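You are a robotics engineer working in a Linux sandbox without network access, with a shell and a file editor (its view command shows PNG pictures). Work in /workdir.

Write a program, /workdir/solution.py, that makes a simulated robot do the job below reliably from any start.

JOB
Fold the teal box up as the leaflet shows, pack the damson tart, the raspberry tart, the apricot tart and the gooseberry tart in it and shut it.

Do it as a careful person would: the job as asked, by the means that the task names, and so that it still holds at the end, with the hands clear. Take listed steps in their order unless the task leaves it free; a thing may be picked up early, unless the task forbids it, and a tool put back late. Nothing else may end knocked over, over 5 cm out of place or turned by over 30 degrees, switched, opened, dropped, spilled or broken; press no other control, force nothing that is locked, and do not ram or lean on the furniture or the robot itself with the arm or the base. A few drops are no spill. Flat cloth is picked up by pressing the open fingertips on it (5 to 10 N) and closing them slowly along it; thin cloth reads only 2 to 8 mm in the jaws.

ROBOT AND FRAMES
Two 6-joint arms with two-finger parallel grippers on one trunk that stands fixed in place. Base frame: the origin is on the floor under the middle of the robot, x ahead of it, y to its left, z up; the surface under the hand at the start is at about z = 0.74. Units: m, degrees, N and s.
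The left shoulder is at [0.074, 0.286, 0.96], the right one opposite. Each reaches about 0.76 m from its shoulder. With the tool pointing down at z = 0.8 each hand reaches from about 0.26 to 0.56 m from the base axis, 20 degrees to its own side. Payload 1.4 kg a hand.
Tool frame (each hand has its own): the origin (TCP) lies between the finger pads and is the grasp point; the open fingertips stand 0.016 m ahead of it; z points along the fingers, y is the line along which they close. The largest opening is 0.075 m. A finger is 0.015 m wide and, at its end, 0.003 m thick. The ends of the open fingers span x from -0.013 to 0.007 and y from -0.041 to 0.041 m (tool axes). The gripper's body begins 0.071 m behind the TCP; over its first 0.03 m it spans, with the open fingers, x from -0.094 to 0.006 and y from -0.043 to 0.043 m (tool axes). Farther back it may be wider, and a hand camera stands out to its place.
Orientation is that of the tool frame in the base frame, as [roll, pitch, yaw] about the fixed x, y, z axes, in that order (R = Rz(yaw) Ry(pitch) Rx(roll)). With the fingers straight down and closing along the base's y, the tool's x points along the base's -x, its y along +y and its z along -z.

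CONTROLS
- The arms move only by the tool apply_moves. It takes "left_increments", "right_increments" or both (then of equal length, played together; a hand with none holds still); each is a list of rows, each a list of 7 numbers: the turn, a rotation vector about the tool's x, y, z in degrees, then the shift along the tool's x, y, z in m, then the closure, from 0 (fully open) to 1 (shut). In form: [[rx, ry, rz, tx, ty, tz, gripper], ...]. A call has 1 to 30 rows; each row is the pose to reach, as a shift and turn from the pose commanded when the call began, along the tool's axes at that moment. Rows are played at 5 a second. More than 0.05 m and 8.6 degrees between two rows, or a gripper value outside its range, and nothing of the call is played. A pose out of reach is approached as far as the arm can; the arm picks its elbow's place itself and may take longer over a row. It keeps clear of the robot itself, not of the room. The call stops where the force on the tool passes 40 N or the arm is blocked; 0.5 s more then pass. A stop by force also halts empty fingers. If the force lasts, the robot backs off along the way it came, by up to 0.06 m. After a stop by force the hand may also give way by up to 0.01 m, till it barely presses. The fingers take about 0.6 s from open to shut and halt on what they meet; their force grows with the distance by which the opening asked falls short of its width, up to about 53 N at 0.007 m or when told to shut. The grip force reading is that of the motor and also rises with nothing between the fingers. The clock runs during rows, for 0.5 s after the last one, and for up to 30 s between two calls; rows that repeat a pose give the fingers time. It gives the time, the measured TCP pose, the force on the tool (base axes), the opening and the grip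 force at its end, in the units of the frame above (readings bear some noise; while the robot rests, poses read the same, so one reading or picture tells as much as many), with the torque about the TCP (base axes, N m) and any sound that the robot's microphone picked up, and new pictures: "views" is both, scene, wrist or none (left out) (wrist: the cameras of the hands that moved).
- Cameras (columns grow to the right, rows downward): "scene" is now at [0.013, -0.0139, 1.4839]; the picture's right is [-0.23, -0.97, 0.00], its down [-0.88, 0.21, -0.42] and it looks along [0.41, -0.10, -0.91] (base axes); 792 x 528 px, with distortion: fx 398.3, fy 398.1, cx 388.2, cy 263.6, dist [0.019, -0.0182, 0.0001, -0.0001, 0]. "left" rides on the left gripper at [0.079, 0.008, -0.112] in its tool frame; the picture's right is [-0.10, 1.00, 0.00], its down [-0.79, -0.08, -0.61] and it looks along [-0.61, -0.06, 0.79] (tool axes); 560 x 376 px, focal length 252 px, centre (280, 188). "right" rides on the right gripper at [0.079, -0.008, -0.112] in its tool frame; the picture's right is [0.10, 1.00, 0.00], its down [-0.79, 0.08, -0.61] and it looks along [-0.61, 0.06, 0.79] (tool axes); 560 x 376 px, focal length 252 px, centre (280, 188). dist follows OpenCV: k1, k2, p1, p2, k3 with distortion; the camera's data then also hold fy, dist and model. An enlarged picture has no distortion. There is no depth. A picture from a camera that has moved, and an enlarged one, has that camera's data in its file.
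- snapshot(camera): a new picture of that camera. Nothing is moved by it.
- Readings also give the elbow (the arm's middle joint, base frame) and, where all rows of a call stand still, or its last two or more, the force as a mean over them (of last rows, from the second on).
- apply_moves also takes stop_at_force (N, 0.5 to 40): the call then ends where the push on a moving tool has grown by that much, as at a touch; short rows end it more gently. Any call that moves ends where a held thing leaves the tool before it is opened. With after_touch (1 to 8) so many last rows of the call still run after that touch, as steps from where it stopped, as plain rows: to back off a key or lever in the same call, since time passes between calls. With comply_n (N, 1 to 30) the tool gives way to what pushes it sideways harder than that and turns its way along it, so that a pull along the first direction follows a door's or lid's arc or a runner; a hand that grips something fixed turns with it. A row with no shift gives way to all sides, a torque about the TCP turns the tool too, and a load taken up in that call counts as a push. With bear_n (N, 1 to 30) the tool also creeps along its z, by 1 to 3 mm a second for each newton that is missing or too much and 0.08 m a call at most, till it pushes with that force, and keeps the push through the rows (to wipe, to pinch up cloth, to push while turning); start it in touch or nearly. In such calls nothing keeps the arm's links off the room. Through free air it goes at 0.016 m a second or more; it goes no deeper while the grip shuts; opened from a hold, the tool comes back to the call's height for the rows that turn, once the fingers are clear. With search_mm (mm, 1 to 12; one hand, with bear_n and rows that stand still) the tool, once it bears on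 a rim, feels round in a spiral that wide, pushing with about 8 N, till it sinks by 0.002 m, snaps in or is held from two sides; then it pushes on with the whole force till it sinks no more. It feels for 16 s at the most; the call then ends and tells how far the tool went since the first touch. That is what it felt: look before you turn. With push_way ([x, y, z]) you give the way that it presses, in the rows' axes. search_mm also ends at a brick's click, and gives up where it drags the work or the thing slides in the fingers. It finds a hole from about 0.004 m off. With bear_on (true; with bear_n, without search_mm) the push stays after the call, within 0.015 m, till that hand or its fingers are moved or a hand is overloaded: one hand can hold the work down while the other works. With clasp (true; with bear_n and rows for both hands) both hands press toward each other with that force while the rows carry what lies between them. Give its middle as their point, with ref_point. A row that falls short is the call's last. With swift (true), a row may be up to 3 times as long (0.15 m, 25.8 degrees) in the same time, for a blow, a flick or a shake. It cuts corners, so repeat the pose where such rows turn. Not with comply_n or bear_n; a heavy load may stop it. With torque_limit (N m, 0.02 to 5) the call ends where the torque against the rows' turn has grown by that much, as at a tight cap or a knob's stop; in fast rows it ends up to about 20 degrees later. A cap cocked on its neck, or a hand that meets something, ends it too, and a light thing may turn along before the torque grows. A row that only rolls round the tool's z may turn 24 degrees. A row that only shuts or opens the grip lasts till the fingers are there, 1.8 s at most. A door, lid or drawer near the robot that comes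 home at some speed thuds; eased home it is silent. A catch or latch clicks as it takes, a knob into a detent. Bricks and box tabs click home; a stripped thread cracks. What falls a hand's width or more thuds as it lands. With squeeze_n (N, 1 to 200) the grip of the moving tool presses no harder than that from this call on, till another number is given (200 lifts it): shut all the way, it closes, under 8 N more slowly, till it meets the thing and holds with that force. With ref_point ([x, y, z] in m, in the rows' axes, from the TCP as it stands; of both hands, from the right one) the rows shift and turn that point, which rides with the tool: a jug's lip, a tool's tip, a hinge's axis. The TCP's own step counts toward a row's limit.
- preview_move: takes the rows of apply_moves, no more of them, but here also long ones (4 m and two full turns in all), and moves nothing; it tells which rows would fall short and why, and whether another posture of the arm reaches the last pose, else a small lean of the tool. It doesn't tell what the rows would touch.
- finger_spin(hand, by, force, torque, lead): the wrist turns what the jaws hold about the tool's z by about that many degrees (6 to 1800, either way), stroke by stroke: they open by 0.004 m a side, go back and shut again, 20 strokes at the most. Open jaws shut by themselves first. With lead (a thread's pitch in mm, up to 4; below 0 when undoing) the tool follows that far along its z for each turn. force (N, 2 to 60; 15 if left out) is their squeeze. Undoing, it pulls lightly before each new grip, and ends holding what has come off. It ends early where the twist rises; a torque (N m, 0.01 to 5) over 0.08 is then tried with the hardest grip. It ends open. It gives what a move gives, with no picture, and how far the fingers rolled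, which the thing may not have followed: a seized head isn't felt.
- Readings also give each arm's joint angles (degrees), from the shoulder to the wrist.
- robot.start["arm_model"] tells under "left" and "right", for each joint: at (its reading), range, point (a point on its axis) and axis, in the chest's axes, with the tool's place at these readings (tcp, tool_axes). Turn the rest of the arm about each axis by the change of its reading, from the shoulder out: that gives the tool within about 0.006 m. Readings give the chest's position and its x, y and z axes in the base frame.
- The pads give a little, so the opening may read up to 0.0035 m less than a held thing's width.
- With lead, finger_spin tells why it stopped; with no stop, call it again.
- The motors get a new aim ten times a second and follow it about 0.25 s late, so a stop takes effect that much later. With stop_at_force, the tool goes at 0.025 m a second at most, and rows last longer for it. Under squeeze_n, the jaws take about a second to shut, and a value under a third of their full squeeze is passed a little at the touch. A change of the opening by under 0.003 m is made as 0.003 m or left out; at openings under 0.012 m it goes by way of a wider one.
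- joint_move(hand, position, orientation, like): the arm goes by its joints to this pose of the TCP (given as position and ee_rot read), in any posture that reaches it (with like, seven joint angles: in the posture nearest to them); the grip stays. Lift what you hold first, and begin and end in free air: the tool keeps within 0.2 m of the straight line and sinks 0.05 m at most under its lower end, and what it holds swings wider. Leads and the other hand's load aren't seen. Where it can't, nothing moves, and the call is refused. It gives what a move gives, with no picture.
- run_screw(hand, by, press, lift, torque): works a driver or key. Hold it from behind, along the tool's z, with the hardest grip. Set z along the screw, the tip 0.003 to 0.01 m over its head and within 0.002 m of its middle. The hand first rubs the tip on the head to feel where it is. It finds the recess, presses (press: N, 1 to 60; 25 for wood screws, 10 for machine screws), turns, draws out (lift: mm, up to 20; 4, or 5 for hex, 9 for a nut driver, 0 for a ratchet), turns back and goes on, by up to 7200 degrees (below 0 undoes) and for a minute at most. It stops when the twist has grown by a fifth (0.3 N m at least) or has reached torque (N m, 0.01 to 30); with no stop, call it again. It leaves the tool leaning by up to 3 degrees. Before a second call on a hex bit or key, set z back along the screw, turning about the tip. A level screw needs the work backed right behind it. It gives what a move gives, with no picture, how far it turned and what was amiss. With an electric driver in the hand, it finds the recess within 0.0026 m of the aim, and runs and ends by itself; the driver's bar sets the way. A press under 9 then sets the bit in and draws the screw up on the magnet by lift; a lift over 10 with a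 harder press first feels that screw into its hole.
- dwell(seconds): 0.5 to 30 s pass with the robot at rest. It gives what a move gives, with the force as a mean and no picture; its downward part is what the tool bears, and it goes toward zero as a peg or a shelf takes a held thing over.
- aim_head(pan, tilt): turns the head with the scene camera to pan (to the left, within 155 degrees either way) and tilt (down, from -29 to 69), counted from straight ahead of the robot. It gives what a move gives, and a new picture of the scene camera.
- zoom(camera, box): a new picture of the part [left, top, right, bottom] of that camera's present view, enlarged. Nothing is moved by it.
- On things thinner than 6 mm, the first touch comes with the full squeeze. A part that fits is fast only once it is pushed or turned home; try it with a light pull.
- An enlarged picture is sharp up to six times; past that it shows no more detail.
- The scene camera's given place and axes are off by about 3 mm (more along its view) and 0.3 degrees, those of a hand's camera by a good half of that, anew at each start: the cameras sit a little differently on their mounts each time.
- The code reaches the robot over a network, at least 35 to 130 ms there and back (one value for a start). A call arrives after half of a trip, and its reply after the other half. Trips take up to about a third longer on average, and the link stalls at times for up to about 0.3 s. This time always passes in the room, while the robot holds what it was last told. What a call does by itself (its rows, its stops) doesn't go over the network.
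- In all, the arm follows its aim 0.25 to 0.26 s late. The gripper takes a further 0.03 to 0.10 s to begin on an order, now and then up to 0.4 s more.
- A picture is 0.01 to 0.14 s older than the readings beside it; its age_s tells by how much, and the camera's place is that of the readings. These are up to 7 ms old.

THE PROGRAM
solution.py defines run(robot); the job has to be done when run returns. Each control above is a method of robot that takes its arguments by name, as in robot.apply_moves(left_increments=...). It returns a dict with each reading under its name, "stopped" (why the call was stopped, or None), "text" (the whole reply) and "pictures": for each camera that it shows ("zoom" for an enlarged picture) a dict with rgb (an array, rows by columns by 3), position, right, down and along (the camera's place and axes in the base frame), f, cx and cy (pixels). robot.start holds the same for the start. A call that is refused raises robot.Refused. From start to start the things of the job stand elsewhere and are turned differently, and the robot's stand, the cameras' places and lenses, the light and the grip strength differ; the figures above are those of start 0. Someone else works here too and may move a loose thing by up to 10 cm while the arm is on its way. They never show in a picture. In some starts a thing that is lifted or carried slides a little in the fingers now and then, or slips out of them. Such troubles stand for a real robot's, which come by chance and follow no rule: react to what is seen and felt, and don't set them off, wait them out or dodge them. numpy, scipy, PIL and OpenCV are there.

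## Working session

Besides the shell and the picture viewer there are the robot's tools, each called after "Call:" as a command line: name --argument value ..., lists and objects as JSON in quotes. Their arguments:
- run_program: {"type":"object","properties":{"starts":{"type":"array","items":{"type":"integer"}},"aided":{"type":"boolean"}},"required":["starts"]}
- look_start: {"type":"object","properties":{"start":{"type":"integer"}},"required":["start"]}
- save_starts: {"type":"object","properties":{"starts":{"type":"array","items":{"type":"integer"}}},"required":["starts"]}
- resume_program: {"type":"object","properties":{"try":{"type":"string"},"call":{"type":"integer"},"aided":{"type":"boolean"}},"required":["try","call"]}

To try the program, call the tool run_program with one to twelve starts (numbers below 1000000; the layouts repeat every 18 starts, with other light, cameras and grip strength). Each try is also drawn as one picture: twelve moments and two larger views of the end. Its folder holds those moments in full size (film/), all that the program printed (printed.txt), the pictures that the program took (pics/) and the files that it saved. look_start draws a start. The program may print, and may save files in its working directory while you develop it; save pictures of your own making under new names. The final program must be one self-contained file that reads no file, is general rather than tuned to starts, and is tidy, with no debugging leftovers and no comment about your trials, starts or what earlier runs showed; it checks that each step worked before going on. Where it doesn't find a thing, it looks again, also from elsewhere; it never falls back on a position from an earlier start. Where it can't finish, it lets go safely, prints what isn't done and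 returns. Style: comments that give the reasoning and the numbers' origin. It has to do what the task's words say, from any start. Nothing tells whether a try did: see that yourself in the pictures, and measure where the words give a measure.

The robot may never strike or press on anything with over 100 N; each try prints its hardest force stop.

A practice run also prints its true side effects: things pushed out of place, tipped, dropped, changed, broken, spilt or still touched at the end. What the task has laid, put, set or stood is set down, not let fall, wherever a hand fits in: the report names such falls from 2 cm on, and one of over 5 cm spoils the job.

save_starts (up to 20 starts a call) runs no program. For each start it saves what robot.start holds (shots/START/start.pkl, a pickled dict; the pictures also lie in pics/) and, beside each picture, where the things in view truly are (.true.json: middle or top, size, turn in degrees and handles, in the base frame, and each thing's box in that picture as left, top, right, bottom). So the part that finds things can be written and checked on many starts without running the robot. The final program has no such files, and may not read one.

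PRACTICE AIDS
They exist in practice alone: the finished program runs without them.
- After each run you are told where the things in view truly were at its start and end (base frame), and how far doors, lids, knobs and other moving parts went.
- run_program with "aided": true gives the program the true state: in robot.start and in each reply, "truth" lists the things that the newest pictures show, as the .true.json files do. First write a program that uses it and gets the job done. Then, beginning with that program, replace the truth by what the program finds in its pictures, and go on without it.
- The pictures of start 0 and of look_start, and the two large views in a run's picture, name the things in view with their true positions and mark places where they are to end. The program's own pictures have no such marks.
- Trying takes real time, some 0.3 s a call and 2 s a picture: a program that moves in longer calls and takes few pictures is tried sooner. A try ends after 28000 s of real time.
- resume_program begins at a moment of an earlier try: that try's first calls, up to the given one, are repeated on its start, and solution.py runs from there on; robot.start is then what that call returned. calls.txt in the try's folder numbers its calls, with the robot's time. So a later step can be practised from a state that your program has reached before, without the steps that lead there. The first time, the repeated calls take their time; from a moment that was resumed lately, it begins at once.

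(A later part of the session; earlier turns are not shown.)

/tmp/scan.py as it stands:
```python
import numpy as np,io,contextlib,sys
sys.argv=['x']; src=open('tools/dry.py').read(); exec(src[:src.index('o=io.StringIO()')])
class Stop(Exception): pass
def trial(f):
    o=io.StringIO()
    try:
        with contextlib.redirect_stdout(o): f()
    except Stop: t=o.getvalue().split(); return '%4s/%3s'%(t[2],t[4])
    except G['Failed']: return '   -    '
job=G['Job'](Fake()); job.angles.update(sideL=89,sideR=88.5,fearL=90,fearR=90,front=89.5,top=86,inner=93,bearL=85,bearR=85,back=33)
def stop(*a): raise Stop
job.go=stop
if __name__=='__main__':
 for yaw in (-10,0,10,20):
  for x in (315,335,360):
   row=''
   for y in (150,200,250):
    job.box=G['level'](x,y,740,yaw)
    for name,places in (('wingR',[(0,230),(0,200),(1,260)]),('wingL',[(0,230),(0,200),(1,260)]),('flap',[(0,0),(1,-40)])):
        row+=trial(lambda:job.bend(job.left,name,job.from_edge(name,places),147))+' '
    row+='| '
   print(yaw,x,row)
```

```bash
cd /workdir && cat steps.py
```

```text
# ---------------------------------------------------------------- folding

def hold(point, heading, flip, pitch=0.0):
    """A grip on the faces of the card, in the flat blank's axes: where the fingers end and which way they point.

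    With pitch the hand leans toward its camera's side, in the card's plane.
    """
    z = vec(cos(heading), sin(heading), 0)
    return placed((*point, 0), axes(z, flip * np.cross(EZ, z)) @ turn(-pitch * EY), TIP)


ERROR_SPREAD = vec(3, 3, 3, 4, 4, 4, 10, 10, 10, 4, 4, 4)
VIEW_NOISE = vec(0.6, 0.6, 0.6, 0.2, 0.2, 0.2)


def difference(a, b):
    """The shift and the turn that take pose b to pose a."""
    return np.append(a.p - b.p, rotvec(a.R @ b.R.T))


FRONT_PANELS = ('front', 'top', 'inner', 'fearL', 'fearR')


class Job:
    PINCH_PRESS = 28.0    # at a friction of 0.6 the inner finger then bears the squeeze
    PINCH_SQUEEZE = 14.0
    GRIP = 30.0
    ROCK = True

    def __init__(self, robot):
        self.rig = Rig(robot)
        self.left, self.right, self.head = self.rig.left, self.rig.right, Head(self.rig)
        self.box, self.angles = None, {name: 0.0 for name in PANELS if name != "base"}
        self.tarts, self.things = {}, np.zeros((0, 3))

    def panel(self, name, box=None, **angles):
        """From the flat blank's axes to the robot's, for one panel; the box and its angles may be supposed others."""
        return (box or self.box) * panel_frames({**self.angles, **angles})[name]

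    def choose(self, arm, plans, without=(), angles=None):
        """Of plans (cost, ways) the one that best keeps off the joints' stops and all but some panels.

        A way at which the box has been moved says so in its attribute box.
        """
        points, best = card_points(angles or self.angles, without), (-np.inf, -np.inf, None)
        for cost, ways in sorted(plans, key=lambda plan: plan[0]):
            room = min(8, *map(arm.margin, ways))
            for way in ways:
                if room < 0 or room - cost <= best[0]:
                    break
                room = min(room, self.rig.clearance(arm, way.tool, way.opening, (way.box or self.box)(points)))
            if room >= 0 and room - cost > best[0]:
                best = room - cost, room, ways
        if best[2] is None:
            raise Failed("the %s hand finds no way to the box" % arm.name)
        print('#plan cost %.1f room %.1f' % (best[1] - best[0], best[1]))
        return best[2]

    def obstacles(self):
        card = [self.box(card_points(self.angles))] if self.box else []
        return np.vstack(card + [self.things] + [TART_SKIN + place for place in self.tarts.values()])

    def go(self, arm, way):
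        self.rig.travel(arm, way.tool, way.opening, self.obstacles())

    def park(self, arm):
        """Out to the side, where the head sees past the arm."""
        self.go(arm, Way(arm.true(vec(-72, 10, 80, 75, 90, 0)), arm.way.opening))

    def viewpoints(self, arm, count):
        """Poses from which a hand sees the blank, chosen to tell the most about the arm's errors."""
        random, points, found = np.random.default_rng(0), self.obstacles(), []
        for _ in range(4000):
            # The camera sees best 22 degrees off the tool's axis, just past the fingertips.
            target, distance = self.box((0, random.uniform(-90, 150), 0)), random.uniform(230, 400)
            R = turn((*random.normal(0, 28, 2), 0)) @ turn(random.uniform(-120, 120) * EZ) @ axes(-EZ, -EX)
            tool = placed(target, R, vec(79, 0, -112) + distance * vec(-0.37, 0, 0.93))
            if (R[2, 0] * 0.37 - R[2, 2] * 0.93 > 0.6 and arm.margin(Way(tool)) > 6 and len(found) < 250
                    and self.rig.clearance(arm, tool, FULL_OPENING, points) > 50 and tool(TIP)[2] > TABLE + 70):
                q = arm.joints(Way(tool))
                slopes = np.stack([difference(arm.true(q, arm.error + unit_error), tool) for unit_error in np.eye(12)], 1)
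                slopes /= VIEW_NOISE[:, None] * (distance / 250) ** 2
                found.append((q, slopes.T @ slopes))
        certainty, chosen = np.diag(ERROR_SPREAD ** -2.0), []
        while found and len(chosen) < count:
            q, gain = found.pop(int(np.argmax([np.linalg.slogdet(certainty + gain)[1] for _, gain in found])))
            certainty = certainty + gain
            chosen.append(q)
        tour = [arm.q]
        while chosen:
            tour.append(chosen.pop(int(np.argmin([np.abs(q - tour[-1]).max() for q in chosen]))))
        return [arm.true(q) for q in tour[1:]]

    def pinch(self, arm, name, places, end=43.0):
        """Raise a panel that lies on the table, far enough for a finger to get under it.

        One finger presses on the card inside the crease, the other squeezes the panel's edge, and the hand
        rolls about the first. The forces stay within the hand, so neither the light blank nor the soft arm
        has to take them. The edge creeps off the fingertip within seconds, so it is one quick stroke.
        """
        inset, first = 13.0, -3.0  # rolled back at first, so that the outer finger reaches the table
        length = reach_of(name)

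        def chord(angle):
            """From the inner fingertip to the lower corner of the edge: how far out and how far up."""
            return (inset + length * cos(angle) + CARD / 2 * sin(angle),
                    length * sin(angle) - CARD / 2 * (1 + cos(angle)))

        out, up = chord(self.angles[name])
        on_pad = max(up * cos(first) - out * sin(first), 0)
        stroke = []
        for out, up in map(chord, np.linspace(self.angles[name], end, 9)):
            width = np.sqrt(out ** 2 + up ** 2 - on_pad ** 2)
            stroke.append((atan2(up, out) - atan2(on_pad, width), width))
        (_, width), (last, narrow) = stroke[0], stroke[-1]
        wide = min(width + 12, FULL_OPENING)

        def plan(along, finger):
            crease = self.panel(PANELS[name][0]) * crease_frame(name, along)

            def way(roll, width, opening, press=0.0, lift=0.0):
                at = fingertip(finger, width)
                R = turn(roll * EY) @ axes(-EZ, finger * EY)
                return Way(crease * placed((inset, 0, CARD / 2 + lift), R, at), opening, -press * EZ, at)

            return [way(first, wide, wide, lift=12), way(first, wide, wide, lift=-1),
                    way(first, wide, wide, self.PINCH_PRESS), way(first, width, width - 2, self.PINCH_PRESS),
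                    *[way(roll, w, 0, self.PINCH_PRESS) for roll, w in stroke[1:]],
                    way(last, narrow + 14, narrow + 14, 8), way(last, narrow + 14, narrow + 14, lift=-1),
                    way(last / 2, narrow + 14, narrow + 14, lift=45)]

        ways = self.choose(arm, [(cost, plan(along, finger)) for cost, along in places for finger in (1, -1)],
                           [other for other in PANELS if hangs_on(other, name) or other == PANELS[name][0]])
        rig = self.rig
        self.go(arm, ways[0])
        rig.move(arm, ways[1:3], step=5, squeeze_n=self.PINCH_SQUEEZE)
        rig.move(arm, [ways[3]] * 2, step=8)
        rig.jaws(arm, 0, rows=1)
        rig.move(arm, ways[4:-3] + [ways[-4]])
        arm.way.opening = narrow
        rig.move(arm, [ways[-3]] * 2, step=10)
        rig.move(arm, ways[-2:], step=15)
        self.angles[name] = 18.0

    def bend(self, arm, name, grips, end, goal=None, press=5.0):
        """Take a panel by its faces and turn it about its crease, while the table keeps the rest from turning.

        A grip is (cost, hold, angle): the panel comes to that angle as the fingers close. With a goal the
        box is drawn there on the way. A lid that stands up is laid on the table meanwhile, by rocking the box.
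        """
        start, goal = self.angles[name], goal or self.box
        rest = max(start, KEPT * end)
        rock = self.angles["back"] + self.angles["lid"] if PANELS[name][0] == "lid" and (name == "flap" or self.ROCK) else 0

        def plan(grip, angle):
            def way(angle, box, press=0.0, opening=0.0):
                return Way(self.panel(name, box, **{name: angle}) * grip, opening, -press * EZ, box=box)

            # The panel lies aslant between the open fingers, its edge on the outer pad.
            slant, aligned = angle - start, way(angle, self.box).tool
            crease = crease_frame(name)
            edge = crease((-reach_of(name), crease.local(grip(TIP))[1], 0))
            depth = min(np.linalg.norm(edge - grip(TIP)), 30)
            opening = depth * abs(np.tan(np.radians(slant))) + 24
            inward = self.panel(name, **{name: angle}).R @ EZ
            shift = self.panel(name)(edge) - self.panel(name, **{name: angle})(edge) + inward * (opening / 2 - 12)
            around, upright, off = aligned + shift, max(angle, min(end, 80)), way(rest, goal, opening=40.0)
            return ([Way(around + -(depth + 15) * around.R[:, 2], opening), Way(around, opening), Way(around, opening - 16),
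                     way(angle, self.box, press / 2 * (not rock)), way(upright, self.box, press / 2 * (not rock))]
                    + [way(upright, rocked(self.box.toward(goal, t), t * rock), t * press / 3) for t in (0.25, 0.5, 0.75, 1)]
                    + [way(a, rocked(goal, rock), press) for a in np.linspace(upright, end, 7)[1:]]
                    + [way(a, rocked(goal, rock)) for a in np.linspace(end, rest, 5)[1:]]
                    + [way(rest, rocked(goal, t * rock)) for t in (0.67, 0.33, 0) if rock]
                    + [off, Way(off.tool + -(depth + 15) * off.tool.R[:, 2], 40.0, box=goal)])

        ways = self.choose(arm, [(cost, plan(grip, angle)) for cost, grip, angle in grips],
                           [other for other in PANELS if hangs_on(other, name)])
        rig = self.rig
        self.go(arm, ways[0])
        rig.move(arm, ways[1:3], step=10, squeeze_n=self.GRIP)
        rig.jaws(arm, 0, rows=1)
        rig.move(arm, ways[3:15], step=18)
        rig.wait(7)
        rig.move(arm, ways[15:-2])
        rig.jaws(arm, 40, rows=2)
        rig.move(arm, ways[-1:])
        self.box, self.angles[name] = goal, rest

    def from_edge(self, name, places):
        """Grips that reach in over a panel's outer edge, with the hand leaning as far out as the panel needs."""
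        start, length, grips = self.angles[name], reach_of(name), []
        aloft = PANELS[name][0] == "lid"
        for angle in sorted({max(start, a) for a in ((0, 10, 20) if name == 'flap' else (25, 40, 55, 62, 70, 80) if aloft else (55, 62, 70, 80))}):
            if angle - start > 56:  # with a friction of 0.6 the fingers would squeeze the panel out
                continue
            depth = 20 if aloft else min(25, (length * sin(start) - 3) / sin(angle))
            for cost, along in places:
                crease = crease_frame(name, along)
                for flip in (1, -1):
                    for pitch in (-35, -20, 0, 20, 35) if aloft else (0, 25):
                        grips.append((cost + (angle - start) / 12 + abs(pitch) / 12,
                                      hold(crease((depth - length, 0, 0))[:2], crease.yaw, flip, pitch), angle))
        return grips

    def raise_panel(self, name, places, end, enough, goal=None):
        for _ in range(5):
            self.look()
            angle = self.angles[name]
            if angle > enough:
                return
            if angle < 13 and PANELS[name][0] == "base":
                self.pinch(self.left, name, places)
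            else:
                self.bend(self.left, name, self.from_edge(name, places), end, goal)
        raise Failed("a panel does not stay up")

    def fold_ear(self, name, press=5.0):
        across, along = (1 if name[-1] == "R" else -1), (1 if name[0] == "b" else -1)
        for _ in range(3):
            self.look()
            if self.angles[name] > 76:
                return
            grips = []
            for flip in (1, -1):
                # The fingers widen to one side; they have to stay clear of the side wall.
                outward = hold((0, 0), 90 + 90 * across, flip).R[1, 0] * along < 0
                point = (across * (SIDE_EDGE - 24), along * (EAR_CREASE + (28 if outward else 42)))
                grips.append((0 if outward else 1, hold(point, 90 + 90 * across, flip), self.angles[name]))
            self.bend(self.left, name, grips, 150, press=press)
        raise Failed("an ear does not stay in")

    def fold_front(self):
        """Lift the front wall against the ears and roll the inner wall over them, with the left hand holding the box."""
        rig, left, right, box = self.rig, self.left, self.right, self.box
        pivot = Frame((0, FLAP_EDGE, 0))
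        tilted = box * pivot * Frame(R=turn(-6.5 * EX)) * pivot.inverse()

        def holding(flip):
            grip = hold((25 - SIDE_EDGE, 60), 0, flip)
            grip = hold((25 - SIDE_EDGE, 60), 0, flip, 35 if grip.R[1, 0] > 0 else -20)
            at = self.panel("sideL") * grip
            return [Way(at + 45 * EZ, 30), Way(at, 30), Way(self.panel("sideL", sideL=90) * grip, 0, -5 * EZ),
                    Way(self.panel("sideL", tilted, sideL=90) * grip, 0)]

        def rolling(pitch):
            def way(y, z, lean, opening, push=0.0, press=0.0):
                R = turn(lean * EX) @ axes(-EZ, -EX) @ turn(-pitch * EY)
                at = fingertip(1, opening)
                return Way(box * placed((0, y, z), R, at), opening, box.R @ vec(0, push, -press), at)

            return [way(*point) for point in (
                (-215, 40, 40, 0), (-205, 16, 40, 0), (-164, 16, 40, 0),
                (-164, 50, 40, 0, 0, -1), (-148, 70, 40, 0, 1, -1), (-120, 76, 40, 0, 2), (-90, 80, 35, 45, 3),
                (-70, 79, 35, 45, 4, 2), (-55, 69, 35, 45, 4, 4), (-46, 50, 17, 45, 3, 5), (-44, 33, 0, 45, 2, 5),
                (-50, 19, 0, 38, 1, 3), (-60, 8, 0, 28, 0, 1), (-74, 8, 0, 14))]

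        holds = self.choose(left, [(0, holding(flip)) for flip in (1, -1)], ['sideL'])
        rolls = self.choose(right, [(pitch / 10, rolling(pitch)) for pitch in (0, 15, 25, 35)], list(PANELS)[:-1])
        self.go(left, holds[0])
        rig.move(left, holds[1:2], step=10, squeeze_n=self.GRIP)
        rig.jaws(left, 0, rows=1)
        rig.move(left, holds[2:], step=8)
        self.go(right, rolls[0])
        rig.move(right, rolls[1:3], step=10, squeeze_n=self.GRIP)
        rig.move(left, holds[2:3], step=8)
        for way in rolls[3:]:
            rig.move(right, [way], step=10)
        rig.jaws(right, 0, rows=3)
        print(rig.reply['text'][-300:]) if rig.clicks else 0
        rig.jaws(right, 40, rows=3)
        rig.move(right, [Way(right.way.tool + 60 * EZ)])
        snap(self, (0, -90, 30), 200)

    def take_front(self, arm, path):
        """Grip the double wall from above, so that the box can be brought along a path of (pose, press).

        Gives the ways of that path.
        """
        def plan(along, flip, pitch):
            grip = placed((along, 3.3 - END_CREASE, 17), axes(-EZ, flip * EX) @ turn(-pitch * EY), TIP)
            around = self.box * grip
            return ([Way(around + 45 * self.box.R[:, 2], 36), Way(around, 36)]
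                    + [Way(box * grip, 0, -press * EZ, box=box) for box, press in path])

        ways = self.choose(arm, [(abs(along) / 20 + abs(pitch) / 12, plan(along, flip, pitch)) for along in (-30, 0, 30)
                                 for flip in (1, -1) for pitch in (-30, -15, 0, 15, 30, 45)], FRONT_PANELS)
        self.go(arm, ways[0])
        self.rig.move(arm, ways[1:2], step=12, squeeze_n=self.GRIP + 10)
        self.rig.jaws(arm, 0, rows=1)
        return ways[2:]

    def let_go(self, arm):
        self.rig.move(arm, [Way(arm.way.tool, 0)])
        self.rig.jaws(arm, 36, rows=2)
        self.rig.move(arm, [Way(arm.way.tool + 45 * self.box.R[:, 2])])

    def press_top(self, force):
        """The right fingertips bear on the double wall, with the hand leaning out of the left one's way."""
        def plan(along, lean, pitch):
            R = turn(lean * EX) @ axes(-EZ, -EX) @ turn(-pitch * EY)
            corner = vec(5 * np.sign(pitch), 0, 16)
            return [Way(self.box * placed((along, 4 - END_CREASE, z), R, corner), 0, -press * EZ, corner)
                    for z, press in ((72, 0), (54, 0), (51, force))]

        ways = self.choose(self.right, [((25 - lean) / 5 + pitch / 12, plan(0, lean, pitch))
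                                        for lean in (15, 25) for pitch in (0, 15, 30)], FRONT_PANELS)
        self.go(self.right, ways[0])
        self.rig.move(self.right, ways[1:] + ways[-1:], step=8, squeeze_n=15)

    def lift(self, arm, height=45):
        self.rig.move(arm, [Way(arm.way.tool + 5 * EZ), Way(arm.way.tool + height * EZ)])

    def raise_back(self, goal):
        """Stand the tray on the back wall and set it down again: the table does the bending, and the lid comes up."""
        top = 82
        up, down = np.linspace(0, top, 13), np.linspace(top, 0, 13)[1:]
        ways = self.take_front(self.left, [(self.box.toward(goal, t), 0) for t in (0, 0.5, 1)]
                               + [(rocked(goal, a), 1 + 7 * a / top) for a in up]
                               + [(rocked(goal, a), max(a - 35, 0) / 6) for a in down])
        self.rig.move(self.left, ways[:16])
        self.rig.wait(7)
        self.rig.move(self.left, ways[16:])
        self.box, self.angles["back"] = goal, 33.0
        self.let_go(self.left)

    def shift_box(self, goal):
        self.rig.move(self.left, self.take_front(self.left, [(self.box.toward(goal, t), 0) for t in np.linspace(0, 1, 5)]))
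        self.box = goal
        self.let_go(self.left)

    # ------------------------------------------------------------ packing

    def tart_plans(self, name, box):
        """Ways to carry a tart into the box: (cost, arm, ways), the best first."""
        start = self.tarts[name]
        others = [place for other, place in self.tarts.items() if other != name]
        points = np.vstack([box(card_points(self.angles)), self.things] + [TART_SKIN + place for place in others])
        spots = [box((x, y, CARD)) for x in (-SPOT, SPOT) for y in (-SPOT, SPOT)]
        spots = [spot for spot in spots if all(np.linalg.norm(spot - place) > TART_WIDTH + 4 for place in others)]
        plans = []
        for arm in (self.right, self.left):
            for pitch in (0, 12, 24, 36, 44):
                def grasp(place, heading, rise=0.0):
                    """The pads are on the tart's middle, and the fingers' lowest corner is 4 mm over its underside."""
                    R = turn(heading * EZ) @ axes(-EZ, -EX) @ turn(-pitch * EY)
                    return placed(place + (rise + 4 + 7 * cos(pitch) + 6 * sin(pitch)) * EZ, R, (0, 0, 9))

                def graded(place, opening):
                    found = []
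                    for heading in range(-120, 121, 15):
                        room = min(8, *(arm.margin(Way(grasp(place, heading, rise))) for rise in (0, 65)))
                        for rise in (0, 20, 45):
                            if room > 0:
                                room = min(room, self.rig.clearance(arm, grasp(place, heading, rise), opening, points))
                        if room > 0:
                            found.append((8 - room + abs(heading) / 60, heading, place))
                    return sorted(found, key=lambda entry: entry[0])[:2]

                picks = graded(start, FULL_OPENING)
                for put_cost, end, spot in sum((graded(spot, TART_WIDTH + 10) for spot in spots if picks), []):
                    for pick_cost, heading, _ in picks:
                        # Low over the other tarts as far as the box, so that a slip would be a short fall.
                        low, high = start[2] + TART_HEIGHT + 10, box.p[2] + WALL + 15
                        ways = [Way(grasp(start, heading, 45), FULL_OPENING), Way(grasp(start, heading), FULL_OPENING)]
                        for t in np.linspace(0, 1, 13):
                            place = start + t * (spot - start)
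                            place[2] = high if np.abs(box.local(place)[:2]).max() < 175 else low
                            ways.append(Way(grasp(place, heading + t * (end - heading)), 0))
                        ways += [Way(grasp(spot, end, -0.5), 0), Way(grasp(spot, end, 65), TART_WIDTH + 10)]
                        if min(map(arm.margin, ways)) > 0 and all(
                                self.rig.clearance(arm, way.tool, TART_WIDTH, points) > 4 for way in ways[2:-2]):
                            reach = np.linalg.norm(spot - vec(60, 300 * arm.side, 740))
                            plans.append((pick_cost + put_cost + pitch / 8 - reach / 15, arm, ways))
                            break
        return sorted(plans, key=lambda plan: plan[0])

    def pack(self, name):
        plans = self.tart_plans(name, self.box)
        if not plans:
            raise Failed("no hand can bring the %s tart into the box" % name)
        _, arm, ways = plans[0]
        rig = self.rig
        self.go(arm, ways[0])
        rig.move(arm, ways[1:2] * 2, step=10, squeeze_n=3)
        rig.jaws(arm, TART_WIDTH + 8, rows=1)
        rig.jaws(arm, 0, rows=1)
        rig.move(arm, ways[2:-2], step=20)
        rig.move(arm, ways[-2:-1] * 2, step=8)
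        rig.jaws(arm, ways[-1].opening, rows=3)
        rig.move(arm, ways[-1:], step=12)

    # ------------------------------------------------------------ shutting

    def shut(self):
        rig, left, right = self.rig, self.left, self.right
        first = self.angles["back"], self.angles["lid"]

        def guarding(lean, pitch):
            R = turn(lean * EX) @ axes(-EZ, -EX) @ turn(-pitch * EY)
            at = fingertip(-1, 17)
            return [Way(self.box * placed((0, y, z), R, at), 17, -press * EZ, at)
                    for y, z, press in ((-100, 70, 0), (-92, 42, 0), (-89, 37, 3))]

        def pushing(flip, pitch):
            def way(back, lid, along, lean, up=0.0, off=0.0, press=0.0):
                R = turn(-lean * EX) @ axes(-EZ, flip * EX) @ turn(-pitch * EY)
                at = vec(5 * np.sign(pitch) * (not up), flip * (2.2 + up / 6), 16 - up)
                point = panel_frames({"back": back, "lid": lid})["lid"]((0, LID_CREASE + along, -CARD / 2 - off))
                return Way(self.box * placed(point, R, at), 0, -press * EZ, at)

            return [way(*first, 195, 50, 20, 10), way(*first, 166, 50, 20), way(55, 3, 164, 50, 20), way(75, 6, 164, 45, 20),
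                    way(88, 8, 140, 38), way(90, 18, 130, 25), way(90, 32, 118, 12), way(90, 45, 106, 5),
                    way(90, 55, 98, 0), way(90, 65, 90, 0), way(90, 73, 85, 0), way(90, 78, 85, 0), way(90, 82, 85, 0, press=3),
                    way(90, 89, 100, 0, press=3), way(90, 89, 120, 0, press=10), way(90, 89, 120, 0, press=10), way(90, 89, 120, 0, off=4), way(90, 89, 120, 0, off=50)]

        guard = self.choose(right, [(abs(lean - 30) / 5 + pitch / 12, guarding(lean, pitch)) for lean in (30, 35) for pitch in (0, 15, 30)], FRONT_PANELS)
        push = self.choose(left, [(abs(pitch) / 12, pushing(flip, pitch)) for flip in (1, -1) for pitch in (0, 15, 30, -15)],
                           ["back", "lid", "flap", "wingL", "wingR"])
        self.go(right, guard[0])
        rig.move(right, guard[1:] + guard[-1:], step=8, squeeze_n=15)
        self.go(left, push[0])
        rig.move(left, push[1:-5], step=12)
        VIEWS[0] = 'scene'
        rig.move(right, [Way(guard[-1].tool + -45 * guard[-1].tool.R[:, 2], 17)], step=10)
        for way in push[-5:]:
            rig.move(left, [way], step=8)
```

```bash
cd /workdir; cat tools/dry.py tools/off.py tools/scan.py tools/fingerfit0.py tools/last.sh tools/mont.py
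```

```text
import sys,io,contextlib,numpy as np
from scipy.spatial.transform import Rotation as Rot
G={}; exec(open('solution.py').read(),G)
F=G['Frame']; rpy=lambda a:Rot.from_euler('xyz',a,degrees=True).as_matrix()
class Fake:
    def __init__(s):
        s.T={'left':F([150,550,1000.],rpy([180,0,-140])),'right':F([200,-500,1000.],rpy([180,0,140]))}; s.o={'left':.075,'right':.075}; s.t=0; s.start=s.rep()
    def rep(s,st=None):
        d={'clock':s.t,'stopped':st,'text':'','truth':[],'pictures':{c:dict(position=np.array([0,0,1.5]),right=np.array([0,-1,0]),down=np.array([-1,0,0]),along=np.array([0,0,-1]),f=400,cx=396,cy=264) for c in('scene','left','right')}}
        for h,T in s.T.items():
            q=G['inverse'](1 if h=='left' else -1,T)
            d.update({h+'_position':(T.p/1000).tolist(),h+'_ee_rot':Rot.from_matrix(T.R).as_euler('xyz',degrees=True),h+'_opening':s.o[h],h+'_force':[0,0,0],h+'_wrist_torque':[0,0,0],h+'_gripper_force':0,h+'_joint angles':np.insert(q,2,0)})
        return d
    def apply_moves(s,**k):
        for h in s.T:
            if h+'_increments' in k:
                last=s.T[h]; worst=90
                for r in k[h+'_increments']:
                    T=s.T[h]*F(np.array(r[3:6])*1000,G['turn'](r[:3])); q=G['inverse'](1 if h=='left' else -1,T)
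                    if np.linalg.norm(T.p-last.p)>50 or np.linalg.norm(G['rotvec'](last.R.T@T.R))>8.6: print('#ROW too long')
                    m=-99 if q is None else min((q-G['JOINT_LOW']).min(),(G['JOINT_HIGH']-q).min()); last=T; s.t+=.2
                    if m<worst: worst,wq=m,q
                if worst<2: print('#MARGIN',h,round(worst,1),wq)
                s.T[h]=T; s.o[h]=.075*(1-r[6]); s.t+=.6
        return s.rep()
    def preview_move(s,**k): return {'text':''}
    def joint_move(s,**k): s.T[k['hand']]=F(np.array(k['position'])*1000,rpy(k['orientation'])); return s.rep()
    def __getattr__(s,n): return lambda **k:s.rep()
o=io.StringIO()
with contextlib.redirect_stdout(o): G['run'](Fake())
t=o.getvalue().strip()
print(t if len(sys.argv)>1 else '\n'.join(l for l in t.split('\n') if l.startswith(('#','END')))+(t[t.find('Traceback'):] if 'Traceback' in t else t[-700:] if 'File "' in t else ''))
import sys,glob,json,time,pickle,cv2,numpy as np
exec(''.join(open('/workdir/'+f).read() for f in ('core.py','model.py','sight.py')))
np.set_printoptions(precision=2,suppress=True,linewidth=200)
def load(png):
    c=json.load(open(png[:-4]+'.json')); c['rgb']=cv2.imread(png)[:,:,::-1].copy(); return c
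def view_of(png): c=load(png); v=View(c,given_frame(c)); v.raw=c['rgb']; return v
def draw(v,box,angles,k=1):
    im=cv2.resize(v.raw[:,:,::-1],None,fx=k,fy=k,interpolation=cv2.INTER_CUBIC)
    for u in v.project(teal_borders(v.frame.p,box,angles)[0]):
        if np.abs(u).max()<5000: cv2.circle(im,tuple(int(x*16) for x in (u+.5)*k-.5),16,(0,0,255),-1,cv2.LINE_AA,4)
    return im
def grid(ims,cols,W=None):
    ims=[cv2.resize(i,(W,W*i.shape[0]//i.shape[1]),interpolation=cv2.INTER_AREA) if W else i for i in ims]; H=max(i.shape[0] for i in ims)
    ims=[np.pad(i,((0,H-i.shape[0]),(0,0),(0,0))) for i in ims]
    while len(ims)%cols: ims.append(ims[0]*0)
    cv2.imwrite('/tmp/a.png',np.vstack([np.hstack(ims[i:i+cols]) for i in range(0,len(ims),cols)]))
FLAT={n:0. for n in PANELS if n!='base'}
"""offline planning scans: from scan import *; job=make(angles); feasible(job, lambda: job.bend(...))"""
import io,contextlib,numpy as np
G={}; exec(''.join(open('/workdir/'+f).read() for f in ('core.py','model.py','sight.py','steps.py','dev.py')),G)
from scipy.spatial.transform import Rotation as Rot
def reply(qs):
    d={'clock':0,'stopped':None,'text':'','truth':[]}
    for h,q in qs.items():
        T=G['forward'](1 if h=='left' else -1,np.array(q,float))[0]
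        d.update({h+'_position':(T.p/1000).tolist(),h+'_ee_rot':Rot.from_matrix(T.R).as_euler('xyz',degrees=True),h+'_opening':.075,h+'_force':[0,0,0],h+'_gripper_force':0,h+'_joint angles':np.insert(q,2,0)})
    return d
class R: start=reply({h:(-72,10,80,75,90,0) for h in('left','right')})
class Done(Exception): pass
def make(**angles):
    job=G['Job'](R()); job.angles.update(angles)
    def go(*a): raise Done()
    job.go=go; job.look=lambda *a,**k:None; return job
def feasible(fn):
    o=io.StringIO()
    try:
        with contextlib.redirect_stdout(o): fn()
    except Done: w=o.getvalue().split(); return 'c%4.1f r%3.1f'%(float(w[-3]),float(w[-1]))
    except G['Failed']: return '    -     '
L=lambda x,y,yaw:G['level'](x,y,740,yaw)
TRAY=dict(sideL=89,sideR=89,fearL=90,fearR=90,front=90,top=86,inner=93,bearR=85,bearL=88)
__name__='x'
exec(open('tools/flat.py').read()); exec(open('lib1.py').read())
import pickle
from scipy.optimize import least_squares
from scipy.ndimage import map_coordinates
np.set_printoptions(precision=2,suppress=True,linewidth=200)
# finger edges: list of points (x, outward y from the pad, z), tangent
def edges(g):
    t0,t1,zk,t2,xf,kf=g
    E=[]
    def line(a,b,n):
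        a,b=np.array(a,float),np.array(b,float)
        for u in (np.arange(n)+.5)/n: E.append([*(a+(b-a)*u),*unit(b-a)])
    line((6,t0+(t1-t0)*.12,16+(zk-16)*.12),(6,t1,zk+0),10)
    line((6,t1+(t2-t1)*.1,zk+(-50-zk)*.1),(6,t2,-50),14)
    line((xf-kf*2,0,14),(xf-kf*36,0,-20),12)
    line((6,0.8,16),(6,t0-0.8,16),2)
    return np.array(E)
def cam_of(st,h):
    c=st['pictures'][h]; Rt=rpy(st[h+'_ee_rot'])
    return dict(position=Rt.T@(c['position']-st[h+'_position'])*1000,right=Rt.T@c['right'],down=Rt.T@c['down'],along=Rt.T@c['along'],f=c['f'],cx=c['cx'],cy=c['cy'],rgb=c['rgb'])
cams=[cam_of(pickle.load(open(f'shots/{i}/start.pkl','rb')),h) for h in('left','right') for i in range(18)]
def pts(g,o=75):
    E=edges(g); out=[]
    for s in(1,-1): out.append(np.c_[E[:,0],s*(E[:,1]+o/2),E[:,2],E[:,3],s*E[:,4],E[:,5],np.full(len(E),s)])
    return np.vstack(out)
g=np.array([3,7,-10,22,-5.5,0.9]); offs=np.zeros((36,3))
sign=np.r_[np.ones(24),-np.ones(12),-np.ones(2)]; sign=np.r_[sign,-sign]
for rad in(10,7,4,2,2):
    obs=[]
    for c,o in zip(cams,offs):
        E=pts(g); uv=project(c,E[:,:3]-o); T=project(c,E[:,:3]+E[:,3:6]-o)-uv; T/=np.linalg.norm(T,axis=1)[:,None]; N=np.c_[T[:,1],-T[:,0]]*sign[:,None]
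        L=cv2.GaussianBlur(c['rgb'].astype(np.float32).mean(2),(0,0),.7)
        s=np.arange(-rad-1,rad+1.1,.25); q=uv[:,None]+s[None,:,None]*N[:,None]; pr=map_coordinates(L,[q[...,1],q[...,0]],order=1)
        gr=pr[:,8:]-pr[:,:-8]; k=gr.argmax(1); ok=gr.max(1)>25
        obs.append((uv+s[k+4,None]*N,N,ok))
    def res(x):
        E=pts(x[:6])[:,:3]; O=x[6:].reshape(36,3)
        return np.concatenate([((project(c,E-o)-t)*N).sum(1)[ok] for c,o,(t,N,ok) in zip(cams,O,obs)]+[O.ravel()*.05,(x[:6]-g)*.01])
    o=least_squares(res,np.r_[g,offs.ravel()],loss='soft_l1',f_scale=.4); g=o.x[:6]; offs=o.x[6:].reshape(36,3)
    print(g,np.median(abs(o.fun)),np.mean([k[2].mean() for k in obs]))
print(np.c_[offs[:18],offs[18:]]); print(offs[:18].mean(0),offs[18:].mean(0),offs.std(0))
c=cams[2]; im=cv2.resize(c['rgb'][130:330,80:480,::-1],None,fx=3,fy=3,interpolation=cv2.INTER_CUBIC); im=(255*(im/255)**.6).astype(np.uint8)
for u in project(c,pts(g)[:,:3]-offs[2]): cv2.circle(im,tuple(map(int,(u+.5-[80,130])*3)),2,(0,0,255),-1)
cv2.imwrite('/tmp/a.png',im)
d=$(ls -d runs/*/ | tail -1); grep -v '^$' $d/printed.txt; python3 tools/mont.py $(basename $d) ${1:-zoom,left,right} ${2:-4} ${3:-400} $4 $5
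import sys,cv2,glob,numpy as np
# usage: mont.py run pattern cols [width] [first] [last]
run=sorted(glob.glob('runs/'+sys.argv[1]+'*'))[-1]
fs=sorted(sum([glob.glob(run+'/pics/*'+p+'.png') for p in sys.argv[2].split(',')],[])); cols=int(sys.argv[3]); w=int(sys.argv[4]) if len(sys.argv)>4 else 792
if len(sys.argv)>5: fs=fs[int(sys.argv[5]):(int(sys.argv[6]) if len(sys.argv)>6 else None)]
ims=[]
for f in fs:
    im=cv2.resize(cv2.imread(f),(w,w*2//3),interpolation=cv2.INTER_AREA); im=(255*(im/255.)**0.7).astype(np.uint8)
    cv2.putText(im,f.split('/')[-1][:-4],(3,14),0,0.5,(0,255,255),1); ims.append(im)
while len(ims)%cols: ims.append(0*ims[0])
cv2.imwrite('/tmp/a.png',np.vstack([np.hstack(ims[i:i+cols]) for i in range(0,len(ims),cols)]))
```

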